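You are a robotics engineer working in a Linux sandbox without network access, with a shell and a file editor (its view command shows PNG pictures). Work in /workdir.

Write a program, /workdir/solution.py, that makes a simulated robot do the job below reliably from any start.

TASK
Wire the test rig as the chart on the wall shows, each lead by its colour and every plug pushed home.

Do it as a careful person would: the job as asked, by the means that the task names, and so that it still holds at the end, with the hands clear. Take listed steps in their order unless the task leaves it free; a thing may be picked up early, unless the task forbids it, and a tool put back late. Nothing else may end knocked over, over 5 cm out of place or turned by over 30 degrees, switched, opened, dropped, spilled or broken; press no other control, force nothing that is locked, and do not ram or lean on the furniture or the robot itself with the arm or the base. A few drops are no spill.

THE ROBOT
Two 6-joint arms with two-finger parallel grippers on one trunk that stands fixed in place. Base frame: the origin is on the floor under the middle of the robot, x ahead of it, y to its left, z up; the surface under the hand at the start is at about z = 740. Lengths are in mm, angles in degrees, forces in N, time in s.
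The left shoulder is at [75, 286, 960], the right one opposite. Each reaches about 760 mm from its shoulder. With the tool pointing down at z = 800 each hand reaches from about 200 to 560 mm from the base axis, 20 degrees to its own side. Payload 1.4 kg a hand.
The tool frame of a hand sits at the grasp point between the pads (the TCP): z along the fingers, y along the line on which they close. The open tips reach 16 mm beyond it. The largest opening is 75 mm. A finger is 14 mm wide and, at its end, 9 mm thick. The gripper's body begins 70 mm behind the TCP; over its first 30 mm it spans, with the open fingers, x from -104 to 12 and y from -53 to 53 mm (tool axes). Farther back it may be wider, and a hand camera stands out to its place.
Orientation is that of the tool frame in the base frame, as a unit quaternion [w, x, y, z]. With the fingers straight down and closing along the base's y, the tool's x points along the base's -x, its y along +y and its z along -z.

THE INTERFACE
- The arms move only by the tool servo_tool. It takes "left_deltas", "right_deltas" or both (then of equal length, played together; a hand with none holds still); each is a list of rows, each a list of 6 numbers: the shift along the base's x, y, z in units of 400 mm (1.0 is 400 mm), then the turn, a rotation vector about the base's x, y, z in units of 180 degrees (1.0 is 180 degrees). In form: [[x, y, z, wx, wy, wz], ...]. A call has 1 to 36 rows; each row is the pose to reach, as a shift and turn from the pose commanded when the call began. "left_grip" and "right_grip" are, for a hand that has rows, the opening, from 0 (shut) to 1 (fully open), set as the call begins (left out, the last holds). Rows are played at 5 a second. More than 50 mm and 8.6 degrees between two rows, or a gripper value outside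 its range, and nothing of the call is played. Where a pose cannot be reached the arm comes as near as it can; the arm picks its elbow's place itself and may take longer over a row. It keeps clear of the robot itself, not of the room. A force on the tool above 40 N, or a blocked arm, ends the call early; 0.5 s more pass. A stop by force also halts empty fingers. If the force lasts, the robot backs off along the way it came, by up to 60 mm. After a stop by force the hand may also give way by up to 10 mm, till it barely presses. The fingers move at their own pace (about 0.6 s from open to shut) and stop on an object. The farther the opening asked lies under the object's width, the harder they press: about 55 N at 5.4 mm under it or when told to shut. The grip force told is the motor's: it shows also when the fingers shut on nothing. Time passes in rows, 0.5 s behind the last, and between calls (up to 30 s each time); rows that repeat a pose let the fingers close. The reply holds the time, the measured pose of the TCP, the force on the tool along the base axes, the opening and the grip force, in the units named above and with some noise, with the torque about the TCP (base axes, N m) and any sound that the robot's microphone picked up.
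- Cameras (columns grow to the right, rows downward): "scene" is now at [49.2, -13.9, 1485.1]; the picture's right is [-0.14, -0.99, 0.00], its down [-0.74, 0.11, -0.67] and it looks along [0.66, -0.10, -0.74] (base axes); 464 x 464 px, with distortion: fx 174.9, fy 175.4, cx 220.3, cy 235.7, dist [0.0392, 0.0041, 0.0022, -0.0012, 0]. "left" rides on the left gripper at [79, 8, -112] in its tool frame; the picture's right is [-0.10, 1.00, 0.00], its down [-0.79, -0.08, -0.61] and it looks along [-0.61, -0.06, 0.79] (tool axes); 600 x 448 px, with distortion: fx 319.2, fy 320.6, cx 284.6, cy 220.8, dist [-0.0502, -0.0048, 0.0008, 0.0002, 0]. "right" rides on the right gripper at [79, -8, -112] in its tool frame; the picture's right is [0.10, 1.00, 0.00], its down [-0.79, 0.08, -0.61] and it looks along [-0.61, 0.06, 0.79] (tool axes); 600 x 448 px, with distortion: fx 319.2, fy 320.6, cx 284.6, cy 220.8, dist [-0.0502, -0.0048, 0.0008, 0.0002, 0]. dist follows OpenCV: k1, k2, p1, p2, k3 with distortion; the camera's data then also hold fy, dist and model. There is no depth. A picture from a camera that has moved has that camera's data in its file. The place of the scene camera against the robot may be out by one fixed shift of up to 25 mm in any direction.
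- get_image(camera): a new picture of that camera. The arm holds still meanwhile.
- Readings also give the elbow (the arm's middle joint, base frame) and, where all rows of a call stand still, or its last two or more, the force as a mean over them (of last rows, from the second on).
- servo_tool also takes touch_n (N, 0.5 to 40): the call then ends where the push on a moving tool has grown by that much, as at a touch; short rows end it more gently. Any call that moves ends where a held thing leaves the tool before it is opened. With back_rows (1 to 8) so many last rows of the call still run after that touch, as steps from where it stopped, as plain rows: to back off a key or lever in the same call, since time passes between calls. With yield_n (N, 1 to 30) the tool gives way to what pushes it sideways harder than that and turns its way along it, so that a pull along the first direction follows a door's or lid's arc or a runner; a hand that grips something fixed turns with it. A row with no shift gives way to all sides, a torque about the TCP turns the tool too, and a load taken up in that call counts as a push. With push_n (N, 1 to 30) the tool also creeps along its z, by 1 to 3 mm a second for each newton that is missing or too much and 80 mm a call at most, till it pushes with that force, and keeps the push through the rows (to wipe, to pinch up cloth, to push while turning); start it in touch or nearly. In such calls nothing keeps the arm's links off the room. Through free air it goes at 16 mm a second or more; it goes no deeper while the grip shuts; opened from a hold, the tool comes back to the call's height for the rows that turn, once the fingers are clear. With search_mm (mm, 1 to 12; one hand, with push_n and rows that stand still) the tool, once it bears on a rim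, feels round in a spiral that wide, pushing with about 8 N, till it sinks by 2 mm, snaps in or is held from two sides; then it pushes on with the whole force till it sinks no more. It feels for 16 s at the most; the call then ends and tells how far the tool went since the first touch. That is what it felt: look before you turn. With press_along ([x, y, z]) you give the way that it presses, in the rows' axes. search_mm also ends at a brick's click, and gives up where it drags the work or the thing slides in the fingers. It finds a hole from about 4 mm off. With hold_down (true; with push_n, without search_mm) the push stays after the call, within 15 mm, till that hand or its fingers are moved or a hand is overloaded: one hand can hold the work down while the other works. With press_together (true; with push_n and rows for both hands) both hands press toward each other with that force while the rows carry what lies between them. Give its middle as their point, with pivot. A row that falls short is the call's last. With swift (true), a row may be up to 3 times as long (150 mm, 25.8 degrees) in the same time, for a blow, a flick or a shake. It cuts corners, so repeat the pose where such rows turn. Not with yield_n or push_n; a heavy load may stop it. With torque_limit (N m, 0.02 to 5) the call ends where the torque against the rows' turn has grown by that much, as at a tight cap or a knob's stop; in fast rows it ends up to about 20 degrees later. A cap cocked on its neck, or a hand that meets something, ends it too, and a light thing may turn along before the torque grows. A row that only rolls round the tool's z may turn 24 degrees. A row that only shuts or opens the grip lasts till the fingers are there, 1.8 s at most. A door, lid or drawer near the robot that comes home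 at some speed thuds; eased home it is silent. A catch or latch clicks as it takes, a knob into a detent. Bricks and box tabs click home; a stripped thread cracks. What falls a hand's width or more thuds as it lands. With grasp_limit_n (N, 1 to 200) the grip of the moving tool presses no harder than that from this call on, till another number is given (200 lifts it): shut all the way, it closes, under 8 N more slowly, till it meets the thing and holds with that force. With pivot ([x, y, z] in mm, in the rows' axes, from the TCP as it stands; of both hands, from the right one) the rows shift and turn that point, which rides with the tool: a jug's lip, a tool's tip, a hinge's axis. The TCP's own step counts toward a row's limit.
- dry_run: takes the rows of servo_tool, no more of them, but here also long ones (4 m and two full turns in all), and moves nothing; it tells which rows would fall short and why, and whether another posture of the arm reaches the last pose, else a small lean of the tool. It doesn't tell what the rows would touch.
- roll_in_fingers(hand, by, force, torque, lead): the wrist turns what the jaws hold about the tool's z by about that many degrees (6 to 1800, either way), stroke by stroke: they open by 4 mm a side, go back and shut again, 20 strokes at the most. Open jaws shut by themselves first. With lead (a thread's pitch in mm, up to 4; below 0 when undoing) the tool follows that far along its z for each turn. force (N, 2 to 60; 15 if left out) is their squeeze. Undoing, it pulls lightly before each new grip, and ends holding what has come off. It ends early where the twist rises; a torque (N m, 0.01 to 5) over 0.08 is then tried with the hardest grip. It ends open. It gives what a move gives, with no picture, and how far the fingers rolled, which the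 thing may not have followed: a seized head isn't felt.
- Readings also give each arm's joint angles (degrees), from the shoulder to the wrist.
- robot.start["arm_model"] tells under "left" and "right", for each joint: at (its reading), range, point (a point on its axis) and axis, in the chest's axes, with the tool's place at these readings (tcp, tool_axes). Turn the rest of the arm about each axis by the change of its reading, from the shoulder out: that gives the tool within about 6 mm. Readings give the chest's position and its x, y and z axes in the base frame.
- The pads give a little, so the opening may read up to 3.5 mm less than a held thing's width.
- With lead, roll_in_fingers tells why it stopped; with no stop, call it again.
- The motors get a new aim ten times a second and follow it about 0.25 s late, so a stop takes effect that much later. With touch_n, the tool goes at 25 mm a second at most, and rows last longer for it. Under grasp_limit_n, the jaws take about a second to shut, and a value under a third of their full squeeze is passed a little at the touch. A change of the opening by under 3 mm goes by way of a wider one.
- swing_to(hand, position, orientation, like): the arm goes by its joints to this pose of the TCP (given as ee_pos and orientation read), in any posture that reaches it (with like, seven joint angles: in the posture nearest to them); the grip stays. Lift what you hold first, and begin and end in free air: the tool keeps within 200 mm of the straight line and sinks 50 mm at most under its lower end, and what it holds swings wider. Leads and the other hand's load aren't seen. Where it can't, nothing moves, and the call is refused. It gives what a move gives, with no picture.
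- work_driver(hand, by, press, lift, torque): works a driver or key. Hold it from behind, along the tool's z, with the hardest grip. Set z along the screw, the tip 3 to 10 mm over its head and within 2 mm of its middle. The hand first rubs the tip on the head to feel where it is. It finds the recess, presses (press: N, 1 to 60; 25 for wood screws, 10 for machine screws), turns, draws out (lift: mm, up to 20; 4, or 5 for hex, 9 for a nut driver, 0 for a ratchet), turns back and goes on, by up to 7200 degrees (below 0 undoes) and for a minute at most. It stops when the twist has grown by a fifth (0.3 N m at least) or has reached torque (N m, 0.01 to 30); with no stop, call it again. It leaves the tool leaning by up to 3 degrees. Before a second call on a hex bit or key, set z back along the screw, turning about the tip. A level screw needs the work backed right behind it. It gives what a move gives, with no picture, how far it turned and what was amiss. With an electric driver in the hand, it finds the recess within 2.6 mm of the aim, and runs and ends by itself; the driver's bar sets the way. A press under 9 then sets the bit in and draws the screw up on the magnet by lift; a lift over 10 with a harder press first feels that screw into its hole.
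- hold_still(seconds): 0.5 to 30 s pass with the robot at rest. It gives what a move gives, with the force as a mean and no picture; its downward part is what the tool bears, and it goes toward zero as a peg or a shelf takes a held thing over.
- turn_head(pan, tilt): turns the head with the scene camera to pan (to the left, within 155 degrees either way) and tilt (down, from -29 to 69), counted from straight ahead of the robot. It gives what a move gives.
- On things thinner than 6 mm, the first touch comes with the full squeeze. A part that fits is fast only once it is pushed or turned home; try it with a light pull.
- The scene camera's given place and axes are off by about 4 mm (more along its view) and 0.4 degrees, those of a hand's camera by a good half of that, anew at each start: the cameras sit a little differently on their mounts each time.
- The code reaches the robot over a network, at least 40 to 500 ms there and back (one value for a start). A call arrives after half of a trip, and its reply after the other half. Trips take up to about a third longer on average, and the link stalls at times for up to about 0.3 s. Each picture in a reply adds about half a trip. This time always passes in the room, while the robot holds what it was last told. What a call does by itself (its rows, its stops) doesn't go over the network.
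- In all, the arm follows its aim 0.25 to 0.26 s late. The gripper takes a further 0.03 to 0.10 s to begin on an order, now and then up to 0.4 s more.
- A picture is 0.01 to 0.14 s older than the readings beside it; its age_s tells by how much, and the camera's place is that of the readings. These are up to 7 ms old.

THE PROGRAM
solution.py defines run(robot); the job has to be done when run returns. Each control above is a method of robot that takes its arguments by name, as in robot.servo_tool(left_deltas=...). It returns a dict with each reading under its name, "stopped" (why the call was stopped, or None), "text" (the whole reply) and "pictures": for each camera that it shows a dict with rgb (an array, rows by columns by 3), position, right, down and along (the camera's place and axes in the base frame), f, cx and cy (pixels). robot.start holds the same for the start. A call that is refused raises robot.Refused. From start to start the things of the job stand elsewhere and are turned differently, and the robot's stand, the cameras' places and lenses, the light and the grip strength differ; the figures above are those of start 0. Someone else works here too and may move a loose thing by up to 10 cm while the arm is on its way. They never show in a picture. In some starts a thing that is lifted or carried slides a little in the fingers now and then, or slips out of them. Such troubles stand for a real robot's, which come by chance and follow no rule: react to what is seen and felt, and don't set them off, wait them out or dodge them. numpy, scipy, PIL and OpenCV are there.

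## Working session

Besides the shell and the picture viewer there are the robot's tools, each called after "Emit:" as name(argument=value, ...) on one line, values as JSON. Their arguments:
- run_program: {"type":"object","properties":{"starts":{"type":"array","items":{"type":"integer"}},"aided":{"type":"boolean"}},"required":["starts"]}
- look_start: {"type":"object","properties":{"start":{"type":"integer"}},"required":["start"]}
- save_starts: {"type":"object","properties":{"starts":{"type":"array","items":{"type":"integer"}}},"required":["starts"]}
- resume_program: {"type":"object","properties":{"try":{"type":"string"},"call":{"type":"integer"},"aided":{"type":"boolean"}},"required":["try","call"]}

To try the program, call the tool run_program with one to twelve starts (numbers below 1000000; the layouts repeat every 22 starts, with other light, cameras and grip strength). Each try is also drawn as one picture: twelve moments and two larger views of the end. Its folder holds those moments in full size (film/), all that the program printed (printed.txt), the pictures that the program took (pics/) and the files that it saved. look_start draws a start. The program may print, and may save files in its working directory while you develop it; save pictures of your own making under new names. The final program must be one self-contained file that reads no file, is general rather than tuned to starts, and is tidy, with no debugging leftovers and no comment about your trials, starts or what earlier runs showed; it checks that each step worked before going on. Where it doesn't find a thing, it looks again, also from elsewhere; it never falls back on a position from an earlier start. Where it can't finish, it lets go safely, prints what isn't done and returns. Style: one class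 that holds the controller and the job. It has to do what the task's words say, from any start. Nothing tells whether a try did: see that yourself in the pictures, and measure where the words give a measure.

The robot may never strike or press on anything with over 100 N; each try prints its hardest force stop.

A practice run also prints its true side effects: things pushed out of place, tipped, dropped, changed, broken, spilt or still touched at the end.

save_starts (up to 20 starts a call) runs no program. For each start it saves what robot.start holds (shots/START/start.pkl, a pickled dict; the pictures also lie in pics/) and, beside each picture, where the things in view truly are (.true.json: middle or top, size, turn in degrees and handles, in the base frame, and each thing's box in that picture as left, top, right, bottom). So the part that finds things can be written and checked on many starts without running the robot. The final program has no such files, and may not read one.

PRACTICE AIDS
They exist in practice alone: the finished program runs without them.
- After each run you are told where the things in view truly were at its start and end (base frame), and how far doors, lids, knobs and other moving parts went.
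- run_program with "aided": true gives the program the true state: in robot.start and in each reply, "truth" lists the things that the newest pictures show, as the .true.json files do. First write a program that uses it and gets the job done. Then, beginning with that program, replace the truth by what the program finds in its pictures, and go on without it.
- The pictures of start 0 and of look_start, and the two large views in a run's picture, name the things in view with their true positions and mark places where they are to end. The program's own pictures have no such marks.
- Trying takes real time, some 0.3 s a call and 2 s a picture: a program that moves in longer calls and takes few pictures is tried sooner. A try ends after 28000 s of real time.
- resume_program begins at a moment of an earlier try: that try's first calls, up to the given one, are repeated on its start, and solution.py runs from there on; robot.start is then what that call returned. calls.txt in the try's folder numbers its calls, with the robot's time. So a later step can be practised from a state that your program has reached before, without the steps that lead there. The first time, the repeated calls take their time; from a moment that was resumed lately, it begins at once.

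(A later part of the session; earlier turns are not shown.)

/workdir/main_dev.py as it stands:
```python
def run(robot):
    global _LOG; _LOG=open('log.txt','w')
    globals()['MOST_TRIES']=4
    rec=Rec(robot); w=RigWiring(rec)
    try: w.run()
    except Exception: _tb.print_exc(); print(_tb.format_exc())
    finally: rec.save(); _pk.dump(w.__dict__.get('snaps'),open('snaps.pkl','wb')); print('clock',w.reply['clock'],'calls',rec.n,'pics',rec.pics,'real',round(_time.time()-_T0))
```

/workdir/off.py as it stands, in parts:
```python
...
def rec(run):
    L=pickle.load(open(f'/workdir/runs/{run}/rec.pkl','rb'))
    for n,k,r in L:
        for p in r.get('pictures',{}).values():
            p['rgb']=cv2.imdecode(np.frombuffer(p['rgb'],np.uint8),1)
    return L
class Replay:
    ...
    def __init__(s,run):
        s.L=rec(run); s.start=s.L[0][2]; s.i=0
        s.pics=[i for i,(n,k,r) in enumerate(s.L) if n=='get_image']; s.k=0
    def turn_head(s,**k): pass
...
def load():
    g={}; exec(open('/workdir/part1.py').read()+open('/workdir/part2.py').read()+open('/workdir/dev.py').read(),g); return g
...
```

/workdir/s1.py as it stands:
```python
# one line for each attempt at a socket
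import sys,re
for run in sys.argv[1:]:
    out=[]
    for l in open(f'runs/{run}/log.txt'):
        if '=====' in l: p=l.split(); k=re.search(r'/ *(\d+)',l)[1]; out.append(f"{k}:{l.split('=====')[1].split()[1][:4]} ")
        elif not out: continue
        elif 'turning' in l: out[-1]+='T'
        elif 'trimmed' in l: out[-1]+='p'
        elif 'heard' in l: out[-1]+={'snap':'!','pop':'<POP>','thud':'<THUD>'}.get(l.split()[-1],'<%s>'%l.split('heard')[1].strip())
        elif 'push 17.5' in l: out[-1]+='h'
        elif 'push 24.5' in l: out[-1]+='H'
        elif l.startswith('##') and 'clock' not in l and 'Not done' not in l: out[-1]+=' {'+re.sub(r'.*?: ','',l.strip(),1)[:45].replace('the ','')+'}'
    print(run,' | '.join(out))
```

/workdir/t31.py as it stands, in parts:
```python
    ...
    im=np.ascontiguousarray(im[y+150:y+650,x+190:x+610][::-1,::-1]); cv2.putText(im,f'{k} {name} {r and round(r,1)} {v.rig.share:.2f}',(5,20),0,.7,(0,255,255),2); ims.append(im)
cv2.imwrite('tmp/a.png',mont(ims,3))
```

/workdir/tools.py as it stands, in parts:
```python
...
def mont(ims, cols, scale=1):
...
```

```bash
cd /workdir; sed -i "s/l.strip(),1)/l.strip(),count=1)/" s1.py; cat > lg.sh <<'EOF'
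#!/bin/bash
# lg.sh RUN from to : the log between two pictures
awk -F'/' -v a=$2 -v b=$3 '{split($2,p," "); if ($0 ~ /^ *[0-9]+\//) k=p[1]+0; if (k>=a && k<=b) print}' runs/$1/log.txt | cut -c1-${4:-140}
EOF
chmod +x lg.sh; ./lg.sh 023_start3 30 37; ./lg.sh 023_start8 35 44 | grep -v rig; ./lg.sh 023_start10 34 48 | grep -v rig; cat > t36.py <<'EOF'
# t36.py "[(run,[pics])]" : crops round the fingertips
from off import *
from tools import mont
ims=[]
for run,ks in eval(sys.argv[1]):
  L=pickle.load(open(f'/workdir/runs/{run}/rec.pkl','rb')); P=[(k['camera'],r) for n,k,r in L if n=='get_image']
  for j in ks:
    c,r=P[j]; i=cv2.imdecode(np.frombuffer(r['pictures'][c]['rgb'],np.uint8),1)[:,:,::-1]
    i=np.ascontiguousarray((255*(i[::-1,::-1][140:380,150:450]/255)**.7).astype(np.uint8)); i=cv2.resize(i,None,fx=1.4,fy=1.4,interpolation=cv2.INTER_CUBIC); cv2.putText(i,run[4:]+' '+str(j),(5,20),0,.7,(0,255,255),2); ims.append(i)
cv2.imwrite('tmp/a.png',mont(ims,3))
EOF
python t36.py "[('023_start3',[31,32,33]),('023_start8',[36,38,40]),('023_start10',[35,37,49])]"
```

```text
  99/ 30 seen blue [-65 59] [('[-64 59]', -80, np.float64(1.13))]
  99/ 30 taking blue left [0 -45 0]
 101/ 31   hover [-64.9 60.2 -35.7] -79 1.06 0.89
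 103/ 32   at 14 [-64.5 60.1 -34.9] -79 0.84 miss [3.0 2.4 15.1]
 105/ 33   at 0 [-62.7 61.2 -34.6] -79 0.88 miss [6.3 3.2 6.7]
 107/ 34   at 12 [-62.8 61.0 -34.7] -78 0.9 miss [4.3 1.8 10.4]
 109/ 35   at 0 [-61.6 61.3 -35.0] -78 0.93 miss [3.1 3.7 6.2]
 111/ 36   at 12 [-60.9 61.2 -34.8] -77 0.96 miss [2.0 0.8 8.7]
 113/ 37   at 0 [-59.9 61.7 -34.7] -77 0.85 miss [4.1 4.9 4.9]
## blue plug for A: the fingers did not get around the blue plug
 115/ 37 ===== blue A clock 247.0 real 309
 112/ 35 seen yellow [-151 65] [('[-150 66]', -100, np.float64(1.07))]
 112/ 35 taking yellow left [0 -45 0]
 114/ 36   hover [-152.7 65.2 -35.4] -100 1.13 0.91
 116/ 37   at 14 [-151.7 65.0 -34.0] -100 0.87 miss [-1.2 -1.1 12.4]
 118/ 38   at 0 [-151.3 65.3 -33.3] -100 0.88 miss [0.9 -0.1 0.4]
 119/ 38   width 15.6 51.2
 124/ 40   held 0.9 73 [0.1 -0.4 0.1]
 124/ 40   before [-6.0 -0.4 2.5]
 125/ 40   push 0.0 [0.6 -0.4 4.9] T[482 -110 787] -91.0 91
 125/ 40   trimmed [0.6 -0.4 4.9] T[482 -110 787] -91.0 91
 126/ 40   push 3.5 [2.0 0.7 5.8] T[483 -110 788] -91.0 91
 127/ 40   push 3.5 [2.5 -0.7 1.0] T[483 -112 784] -92.0 90
 131/ 42   held 0.85 65 [0.1 0.0 0.1]
 131/ 42   before [-5.7 -0.3 2.7]
 132/ 42   push 0.0 [1.5 0.4 5.8] T[482 -110 788] -90.0 91
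 132/ 42   trimmed [1.5 0.4 5.8] T[482 -110 788] -90.0 91
 133/ 42   push 3.5 [2.2 1.2 5.7] T[483 -110 788] -91.0 91
 134/ 42   push 3.5 [2.4 0.5 1.9] T[483 -111 785] -91.0 90
 138/ 44   held 1.0 80 [0.3 -0.1 0.0]
 138/ 44   before [-4.5 0.8 3.8]
 139/ 44   push 0.0 [1.1 -0.1 6.4] T[482 -110 788] -90.0 91
 142/ 44   trimmed [0.1 0.7 5.1] T[481 -109 787] -91.0 91
 143/ 44   push 3.5 [2.0 1.5 5.2] T[483 -109 788] -90.0 91
 144/ 44   push 3.5 [2.7 0.6 2.6] T[483 -111 785] -91.0 91
 103/ 34 seen yellow [-153 47] [('[-156 67]', -75, np.float64(1.13))]
 103/ 34 taking yellow left [0 -45 0]
 105/ 35   hover [-156.6 68.2 -34.5] -75 1.02 0.88
 107/ 36   at 14 [-157.6 67.9 -34.5] -75 0.84 miss [-0.0 1.7 13.9]
 109/ 37   at 0 [-158.3 67.7 -34.8] -74 0.83 miss [3.1 0.7 2.2]
 111/ 38   at 12 [-157.9 67.2 -33.4] -74 0.88 miss [6.1 3.3 15.5]
 113/ 39   at 0 [-157.9 67.5 -34.2] -74 0.92 miss [3.8 2.1 3.8]
 115/ 40   at 12 [-157.8 66.6 -33.6] -74 0.92 miss [4.2 5.7 15.4]
 117/ 41   at 0 [-157.5 66.9 -34.3] -74 0.9 miss [12.1 7.0 12.1]
## yellow plug for B: the fingers did not get around the yellow plug
 119/ 41 ===== yellow B clock 268.9 real 315
 121/ 42 seen yellow [-156 67] [('[-155 66]', -75, np.float64(1.11))]
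 121/ 42 taking yellow left [0 -45 0]
 123/ 43   hover [-156.7 68.4 -34.5] -76 1.06 0.91
 125/ 44   at 14 [-157.7 67.8 -34.4] -75 0.89 miss [-2.5 -0.1 11.8]
 127/ 45   at 0 [-158.1 67.7 -34.7] -74 0.84 miss [3.0 -0.5 2.3]
 129/ 46   at 12 [-157.9 66.6 -33.5] -75 0.95 miss [4.0 4.7 14.6]
 131/ 47   at 0 [-157.8 66.6 -34.6] -74 0.86 miss [0.6 2.4 2.2]
 132/ 47   width 15.7 50.2
```

View /workdir/tmp/a.png

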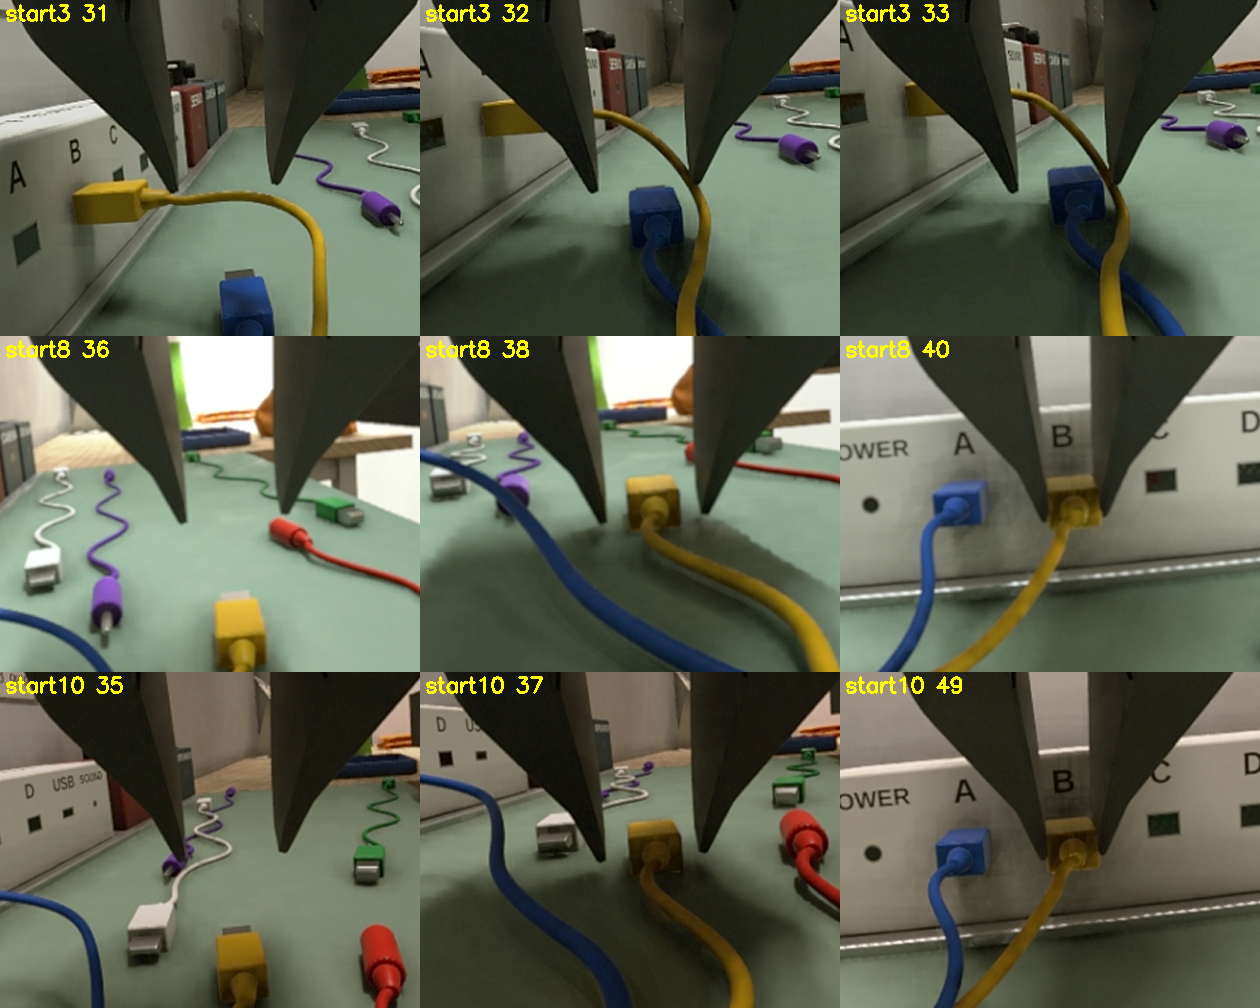

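```bash
cd /workdir && ls && wc -l part1.py part2.py dev.py main_dev.py && cat mk.sh
```

```text
an1.py
an2.py
armfit.py
ba.py
ba2.py
ba3.py
base.py
col.py
dev.py
ed.py
fcal.py
fing.py
job1.py
job2.py
job2b.py
job2c.py
job3.py
job4.py
job5.py
kin.py
lg.sh
main_dev.py
mk.sh
mos.py
off.py
old
part1.py
part2.py
pics
runs
s1.py
shots
solution.py
start0
t1.py
t10.py
t11.py
t12.py
t13.py
t14.py
t15.py
t16.py
t17.py
t18.py
t19.py
t2.py
t20.py
t21.py
t22.py
t23.py
t24.py
t25.py
t26.py
t27.py
t28.py
t29.py
t3.py
t30.py
t31.py
t32.py
t33.py
t34.py
t35.py
t36.py
t4.py
t5.py
t6.py
t7.py
t8.py
t9.py
tmp
tools.py
  911 part1.py
  574 part2.py
   40 dev.py
    7 main_dev.py
 1532 total
#!/bin/bash
cd /workdir && cat part1.py part2.py dev.py main_dev.py > solution.py && python -c "import ast;ast.parse(open('solution.py').read())" && echo built
```

```bash
cd /workdir && sed -n 1,420p part1.py
```

```text
"""Wire the test rig as its wall chart shows.

All planning is done in the rig's frame: the origin is the middle socket of
the hub, x points into the rig, y to the left and z up (mm and degrees).
The hand cameras measure the rig, the plugs and the fingers by fitting edge
models, and these fits keep a model of the arms' reading errors up to date.
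"""
import itertools
from collections import Counter
from types import SimpleNamespace

import cv2
import numpy as np
from scipy.spatial.transform import Rotation

SIDE = {"left": 1, "right": -1}

# The rig, from left to right as on the chart: name, y and kind of each socket.
PORTS = [("POWER", 120.0, "barrel"), ("A", 80.0, "square"), ("B", 40.0, "square"),
         ("C", 0.0, "square"), ("D", -40.0, "square"), ("USB", -80.0, "usb"),
         ("SOUND", -120.0, "jack")]
DEVICES = [("BATTERY", 372.0, "barrel"), ("JOYSTICK", 290.3, "square"),
           ("SONAR", 208.5, "square"), ("SERVO", -208.5, "square"),
           ("CAMERA", -290.3, "usb"), ("SPEAKER", -372.0, "jack")]
HUB_FACE = (147.4, -33.4, 31.7)       # half width, lower edge, upper edge
DEVICE_FACE = (34.4, -34.7, 32.1)
RIG_DEPTH = 69.8
RAIL_EDGE = (-6.0, 410.0, -38.0)      # the front edge of the plate under the boxes: x, half length, z
MAT_Z = -43.0

# Plugs. A plug's frame sits in the middle of its body, with x toward the tip.
KINDS = {"square": SimpleNamespace(hole=(12.4, 8.9), tip=13.0, width=17.0, round=False),
         "usb": SimpleNamespace(hole=(12.8, 5.3), tip=9.0, width=17.0, round=False),
         "barrel": SimpleNamespace(hole=(6.1, 6.1), tip=10.0, width=13.0, round=True),
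         "jack": SimpleNamespace(hole=(4.1, 4.1), tip=14.0, width=13.0, round=True)}
HALF_LENGTH = 13.0
HALF_HEIGHT = 6.5
SLEEVE = 10.0
REST_Z = MAT_Z + HALF_HEIGHT          # the middle of a lying plug
LEAD_REACH = 340.0                    # about as far as a loose plug lies from its mate
HOME_GAP = 1.2                        # a plug that seems to stand out more is pushed once more
MOST_GAP = 2.0                        # and after that, it may seem to stand out this much
MOST_TRIES = 8                        # for each socket

# Colours as log(red / green) and log(blue / green), counted from the mat's.
TINTS = {"red": (1.6, -0.07), "yellow": (0.45, -1.8), "green": (-0.92, -0.65),
         "blue": (-0.54, 1.04), "purple": (0.72, 1.15), "white": (0.18, 0.17)}

# The chart on the wall: its middle, and from there (y, z) its pins and the ends of its lines.
CHART = np.array([85.0, 0.0, 230.0])
CHART_PINS = np.array([(218.3, 120.2), (-218.3, 120.2), (-218.3, -120.2), (218.3, -120.2)])
CHART_PORTS = [(162.3 - 54.1 * i, 16.0) for i in range(len(PORTS))]
CHART_DEVICES = [(185.3 - 74.1 * i, -57.0) for i in range(len(DEVICES))]

# The outline of a finger in the tool frame, y counted from its inner face.
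FINGER_BACK = [(6.0, 2.9, 13.2), (6.7, 7.6, -14.8), (7.5, 19.4, -44.8)]
FINGER_FRONT = [(-6.0, 0.0, 12.8), (-23.5, 0.7, -4.6), (-45.0, 2.6, -25.2)]
FINGER_END = [(6.0, 0.7, 14.7), (6.0, 1.8, 14.7)]
FINGERTIP = np.array([0.0, 0.0, 14.0])
FULL_OPENING = 75.0

# Cross-sections of a hand that is open for a plug: z, from x, to x, half width.
HAND_SHAPE = [(14, -6, 6, 17), (-12, -30, 7, 21), (-32, -51, 7, 28), (-52, -88, 8, 35),
              (-72, -100, 10, 37), (-92, -70, -14, 49), (-110, -70, -14, 49),
              (-112, -20, 98, 18), (-190, -35, 35, 35)]
STAND = (158.0, 858.0)                # the robot's stand reaches to this x and z of the base frame
TRAVEL_Z = 60.0

# The arms: the joints that move and their stiffness (N m / rad). Then, in degrees: how far
# a command has to lead each to overcome its friction, half its play, and how far it droops
# unread for each metre of the lever on which the hand's weight acts.
JOINTS = [0, 1, 3, 4, 5, 6]
STIFFNESS = np.array([80.0, 80.0, 80.0, 10.0, 10.0, 10.0])
WRIST_YAW = 4
FRICTION = np.array([0.24, 0.65, 0.5, 0.25, 0.38, 0.25])
PLAY = np.array([0.15, 0.01, 0.01, 0.04, 0.05, 0.04])
DROOP = np.array([0.0, 1.2, 0.0, 3.0, 10.0, 1.0])
HAND_MIDDLE = np.array([-10.0, 0.0, -100.0])
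FLEX = 0.05                           # the share of a joint's strain that its reading misses


class Trouble(Exception):
    """A step did not work out."""


def pose(shift=(0, 0, 0), turn=(0, 0, 0)):
    """The 4x4 pose with this position and rotation vector."""
    result = np.eye(4)
    result[:3, :3] = Rotation.from_rotvec(np.asarray(turn, float), degrees=True).as_matrix()
    result[:3, 3] = shift
    return result


def tool_pose(position, yaw=0.0, lean=0.0):
    """A hand that points down, leans its fingers ahead and is turned by yaw."""
    return pose(position, (0, 0, yaw)) @ pose(turn=(0, 180 - lean, 0))


def difference(to, start):
    """The shift and rotation vector that lead from one pose to another."""
    turn = Rotation.from_matrix(to[:3, :3] @ start[:3, :3].T).as_rotvec(degrees=True)
    return np.r_[to[:3, 3] - start[:3, 3], turn]


def carry(frame, points):
    """Points given in a frame, expressed in that frame's parent."""
    return np.asarray(points, float) @ frame[:3, :3].T + frame[:3, 3]


def rigid(axes, position):
    """The pose nearest to these slightly noisy axes (columns)."""
    left, _, right = np.linalg.svd(axes)
    result = pose(position)
    result[:3, :3] = left @ right
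    return result


def edge(start, end, count, bright=(0, 0, 0)):
    """Samples of a straight edge: point, step to the next, and the brighter side if known."""
    step = (np.asarray(end, float) - start) / count
    points = start + np.outer(np.arange(count) + 0.5, step)
    return np.hstack([points, np.tile(np.r_[step, bright], (count, 1))])


def ramp(value, low, high):
    """0 at low and beyond, 1 at high and beyond."""
    return np.clip((value - low) / (high - low), 0.0, 1.0)


def heading(frame):
    """The direction of a frame's x axis, seen from above."""
    return np.degrees(np.arctan2(frame[1, 0], frame[0, 0]))


inverse = np.linalg.inv


class RigWiring:
    """The controller and the job."""

    def __init__(self, robot):
        self.robot = robot
        self.reply = robot.start
        # The robot's base in the rig's frame (x, y, z, yaw), then for each arm the
        # lasting and the passing part of its joints' reading errors.
        self.state = np.zeros(28)
        self.doubt = np.diag(np.r_[[25.0, 25.0, 6.0, 3.0],
                                   np.tile([1.5, 1.5, 1.5, 2.0, 2.0, 2.5] + [0.25] * 6, 2)] ** 2)
        self.arms = {hand: self.make_arm(hand, 4 + 12 * i) for i, hand in enumerate(SIDE)}
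        self.rig_edges = self.make_rig_edges()
        self.hand_points = self.make_hand_points()
        self.busy = None          # the arm that is not parked
        self.leads = {}           # colour: its device and its port, as the chart shows
        self.loose = {}           # colour: its plugs as last seen on the mat
        self.plugged = {}         # socket: the colour of the plug in it
        self.seated = set()       # sockets whose plugs were seen to be home
        self.snapped = False      # whether a plug was heard to snap home
        self.popped = False       # whether a plug was heard to come out
        self.failures = Counter()

    # ------------------------------------------------------------ kinematics

    def make_arm(self, hand, first):
        start = self.robot.start
        model = start["arm_model"][hand]
        chest = rigid(np.array(start["chest axes"], float).T, start["chest position"])
        axes = np.array(model["axis"], float)[JOINTS] @ chest[:3, :3].T
        at = np.array(model["at"], float)[JOINTS]
        arm = SimpleNamespace(
            hand=hand, at=at, q=at, link=at, aim=at, seen_at=at,
            limits=np.array(model["range"], float)[JOINTS].T,
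            points=carry(chest, np.array(model["point"])[JOINTS]),
            axes=axes / np.linalg.norm(axes, axis=1, keepdims=True),
            tool=chest @ rigid(np.array(model["tool_axes"], float).T, model["tcp"]),
            lasting=slice(first, first + 6), passing=slice(first + 6, first + 12),
            sag=np.zeros(6), ready=False, opening=start[hand + "_grip_width"], held=None)
        arm.command = arm.tool
        arm.told_mount = inverse(self.read_tool(hand)) @ self.read_camera(start["pictures"][hand])
        arm.mount = arm.told_mount
        return arm

    def read_tool(self, hand):
        w, x, y, z = self.reply[hand + "_orientation"]
        return rigid(Rotation.from_quat([x, y, z, w]).as_matrix(), self.reply[hand + "_ee_pos"])

    @staticmethod
    def read_camera(picture):
        axes = np.array([picture["right"], picture["down"], picture["along"]], float).T
        return rigid(axes, picture["position"])

    @staticmethod
    def forward(arm, q):
        """The tool's pose in the base frame, and its change per degree of each joint."""
        turns = Rotation.from_rotvec(arm.axes * (q - arm.at)[:, None], degrees=True).as_matrix()
        turn, shift, axes, points = np.eye(3), np.zeros(3), [], []
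        for step, axis, point in zip(turns, arm.axes, arm.points):
            axes.append(turn @ axis)
            points.append(turn @ point + shift)
            shift = shift + turn @ (point - step @ point)
            turn = turn @ step
        tool = np.eye(4)
        tool[:3, :3], tool[:3, 3] = turn, shift
        tool = tool @ arm.tool
        sweep = np.radians(np.cross(axes, tool[:3, 3] - np.array(points)))
        return tool, np.vstack([sweep.T, np.transpose(axes)])

    def solve(self, arm, goal, q, margin=0.0):
        """Joint angles near q for a pose in the base frame, and by how much they miss it."""
        weight = np.array([1, 1, 1, 3, 3, 3.0])
        low, high = arm.limits[0] + margin, arm.limits[1] - margin
        for _ in range(30):
            tool, jacobian = self.forward(arm, q)
            miss = difference(goal, tool) * weight
            if np.linalg.norm(miss) < 0.02:
                break
            jacobian = jacobian * weight[:, None]
            step = np.linalg.solve(jacobian.T @ jacobian + 0.02 * np.eye(6), jacobian.T @ miss)
            q = np.clip(q + step * min(1.0, 20.0 / np.abs(step).max()), low, high)
        return q, np.linalg.norm(miss)

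    def base(self):
        return pose(self.state[:3], (0, 0, self.state[3]))

    def offset(self, arm, q):
        """How far the joints truly are from their readings in this posture."""
        tool, jacobian = self.forward(arm, q)
        lever = np.degrees(jacobian[2]) + np.cross(jacobian[3:].T, tool[:3, :3] @ HAND_MIDDLE)[:, 2]
        return self.state[arm.lasting] + self.state[arm.passing] - DROOP * lever / 1000

    def angles(self, arm):
        """Where the joints truly are."""
        return arm.link + self.offset(arm, arm.q) - FLEX * (arm.aim - arm.q)

    def tool(self, arm):
        """Where the tool truly is, in the rig's frame."""
        return self.base() @ self.forward(arm, self.angles(arm))[0]

    def posture(self, arm, goal, margin=4.0):
        """The joint readings at which the tool is truly at the goal; None if out of reach."""
        goal = inverse(self.base()) @ goal
        dx, dy = goal[:2, 3] - arm.points[0, :2]
        bearing = np.degrees(np.arctan2(dy, dx))
        yaw = np.degrees(np.arctan2(-goal[0, 1], goal[1, 1]))
        twist = (yaw - bearing + 180) % 360 - 180
        guess = np.array([bearing * arm.axes[0, 2], 30, 100, 30, 90,
                          np.clip(twist, -110, 110) * SIDE[arm.hand]])
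        q, miss = self.solve(arm, goal, guess, margin)
        return q - self.offset(arm, q) if miss < 0.5 else None

    def sensitivity(self, arm):
        """How the tool's true pose depends on the state."""
        base = self.base()
        tool, jacobian = self.forward(arm, self.angles(arm))
        result = np.zeros((6, len(self.state)))
        result[:3, :3] = np.eye(3)
        result[:3, 3] = np.radians(np.cross([0, 0, 1], base[:3, :3] @ tool[:3, 3]))
        result[5, 3] = 1.0
        jacobian = np.kron(np.eye(2), base[:3, :3]) @ jacobian
        result[:, arm.lasting] = result[:, arm.passing] = jacobian
        return result

    def age_errors(self, arm):
        """The passing errors fade as the arm moves on from where they were measured."""
        keep = np.ones(len(self.state))
        keep[arm.passing] = 0.9 * np.exp(-np.linalg.norm(arm.q - arm.seen_at) / 60.0)
        self.state *= keep
        self.doubt = self.doubt * np.outer(keep, keep) + np.diag(0.25 ** 2 * (1 - keep ** 2))
        arm.seen_at = arm.q

    def learn(self, sensitivity, change, doubt_after):
        """Take a measured correction of some function of the state into the state."""
        before = sensitivity @ self.doubt @ sensitivity.T
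        gain = self.doubt @ sensitivity.T @ inverse(before)
        self.state += gain @ change
        self.doubt -= gain @ (before - doubt_after) @ gain.T
        self.doubt = (self.doubt + self.doubt.T) / 2

    # ---------------------------------------------------------------- motion

    def play(self, arm, aims, opening=None):
        """Command a series of joint angles, one row each."""
        poses, last = [], arm.aim
        for aim in aims:
            span = difference(self.forward(arm, aim)[0], self.forward(arm, last)[0])
            count = int(max(np.linalg.norm(span[:3]) / 44, np.linalg.norm(span[3:]) / 7.5)) + 1
            poses += [self.forward(arm, last + (aim - last) * (i + 1) / count)[0]
                      for i in range(count)]
            last = aim
        for first in range(0, len(poses), 36):
            part = poses[first:first + 36]
            rows = [(difference(p, arm.command) / np.repeat([400.0, 180.0], 3)).tolist()
                    for p in part]
            call = {arm.hand + "_deltas": rows}
            if opening is not None and first == 0:
                call[arm.hand + "_grip"] = opening / FULL_OPENING
            self.take_reply(arm, self.robot.servo_tool(**call))
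            arm.command, arm.aim = part[-1], last
            stopped = self.reply["stopped"] or ("out of reach" in self.reply["text"] and "out of reach")
            if stopped:
                self.regain(arm)
                raise Trouble("the arm was stopped: %s" % stopped)

    def take_reply(self, arm, reply):
        self.reply = reply
        self.listen(reply)
        arm.opening = reply[arm.hand + "_grip_width"]
        angles = np.array(reply[arm.hand + "_joint angles"], float)[JOINTS]
        self.follow_motors(arm, self.read_tool(arm.hand), angles)

    def listen(self, reply):
        heard = str(reply.get("heard", ""))
        self.snapped |= "snap" in heard
        self.popped |= "pop" in heard
        if heard not in ("", "None", "[]"): self.note("  heard", heard)  # dev

    def follow_motors(self, arm, tool, near):
        """Take the joint angles from a reading of the tool. The links trail them by the play."""
        arm.q = self.solve(arm, tool, near)[0]
        arm.link = np.clip(arm.link, arm.q - PLAY, arm.q + PLAY)

    def regain(self, arm):
        """After a stop the commanded pose is not known, so command the arm to where it stands."""
        arm.command, arm.aim = self.read_tool(arm.hand), arm.q
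        x, y, z, w = Rotation.from_matrix(arm.command[:3, :3]).as_quat().tolist()
        try:
            self.take_reply(arm, self.robot.swing_to(
                hand=arm.hand, position=arm.command[:3, 3].tolist(), orientation=[w, x, y, z],
                like=list(self.reply[arm.hand + "_joint angles"])))
        except self.robot.Refused as refusal:
            print("The arm's command could not be reset:", refusal)

    def path(self, arm, start, end, speed):
        """Joint angles that ease the tool along a straight line between two postures."""
        first, last = self.forward(arm, start)[0], self.forward(arm, end)[0]
        span = difference(last, first)
        seconds = max(np.linalg.norm(span[:3]) / speed, np.abs(end - start).max() / (speed / 5))
        count = int(5 * seconds) + 2
        result = []
        for t in np.arange(1, count + 1) / count:
            share = t * t * (3 - 2 * t)
            q = start + (end - start) * share
            goal = self.forward(arm, q)[0]
            goal[:3, 3] = first[:3, 3] + span[:3] * share
            straight, miss = self.solve(arm, goal, q, 2.0)
            result.append(straight if miss < 1 and np.abs(straight - q).max() < 30 else q)
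        return result

    def lead_along(self, arm, postures, speed):
        """Commands for going through these postures, leading each joint by its friction and play."""
        aims, start, lead, slack = [], arm.link, arm.aim - arm.link - arm.sag, FRICTION + PLAY
        for end in postures:
            way = np.sign(end - start) * (np.abs(end - start) > 0.08)
            lead = np.where(way == 0, np.clip(lead, -slack, slack), way * slack)
            aims += [q + lead + arm.sag for q in self.path(arm, start, end, speed)]
            start = end
        return aims

    def go(self, arm, *goals, speed=150.0, opening=None):
        """Move the tool through free air along these poses."""
        postures = [self.posture(arm, goal) for goal in goals]
        if any(q is None for q in postures):
            raise Trouble("a pose is out of reach")
        aims = self.lead_along(arm, postures, speed)
        arm.link = ([arm.link] + postures)[-2]
        far = np.abs(postures[-1] - arm.link) > 1.0
        self.play(arm, aims + aims[-1:] * 2, opening)
        arm.sag += 0.2 * far * np.clip(postures[-1] - arm.link, -0.4, 0.4)

    def levers(self, arm, point):
        """How far (mm) a point of the tool moves in the rig's frame for a degree of each joint."""
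        base = self.base()
        tool, jacobian = self.forward(arm, self.angles(arm))
        sweep, axes = base[:3, :3] @ jacobian[:3], base[:3, :3] @ jacobian[3:]
        return sweep + np.radians(np.cross(axes.T, point - carry(base, tool[:3, 3]))).T

    def press(self, arm, goal, point, speed, forces):
        """Move to a pose while pushing toward the rig at a point, by straining the soft joints.

        The push (N) goes from the first force to the second before the move,
        holds during it, and then goes through the other forces, one row each.
        """
        q = self.solve(arm, inverse(self.base()) @ goal, self.angles(arm))[0]
        aims = self.lead_along(arm, [q - self.offset(arm, q)], speed)
        per_newton = (1 + FLEX) * np.degrees(np.degrees(self.levers(arm, point)[0]) / 1000 / STIFFNESS)
        rows = [(aims[0], force) for force in np.linspace(*forces[:2], 4)[1:]]
        rows += [(aim, forces[1]) for aim in aims] + [(aims[-1], force) for force in forces[2:]]
        self.play(arm, [aim + force * per_newton for aim, force in rows])

    def grip(self, arm, opening, rows=5):
        self.play(arm, [arm.aim] * rows, opening)

    @staticmethod
    def make_hand_points():
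        rings = [np.array([(x, y, z) for x in np.linspace(low, high, 5) for y in (-half, 0, half)])
                 for z, low, high, half in HAND_SHAPE]
        between = [a + (b - a) * share for a, b in zip(rings, rings[1:6]) for share in (1 / 3, 2 / 3)]
        return np.vstack(rings + between)

    def has_room(self, arm, goal, margin=4.0):
        """Whether the arm reaches a pose with its hand clear of the rig and the robot's stand."""
        x, y, z = carry(goal, self.hand_points).T
        hits = (x > 72) | ((np.abs(y) < 425) & (((x > -14) & (z < -30)) | ((x > -3) & (z < 36))
                                                | ((x > 8) & (z < 85))))
        for socket in self.plugged:
            hits |= (x > -42) & (np.abs(y - socket[1]) < 12) & (np.abs(z) < 12)
        q = None if hits.any() else self.posture(arm, goal, margin)
        if q is None:
            return False
        x, _, z = carry(self.forward(arm, q)[0], self.hand_points).T
        return not np.any((x < STAND[0]) & (z < STAND[1]))

    def raised(self, arm, place):
        """A pose above this one from which the hand can move about freely, as a list of one or none."""
        above = place.copy()
        above[0, 3], above[2, 3] = min(place[0, 3], -55.0), max(place[2, 3], TRAVEL_Z)
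        useful = np.linalg.norm(above - place) > 10 and self.posture(arm, above) is not None
        return [above] if useful else []

    def travel(self, arm, goal, opening=None):
        """Move to a pose by way of the free space above the mat."""
```

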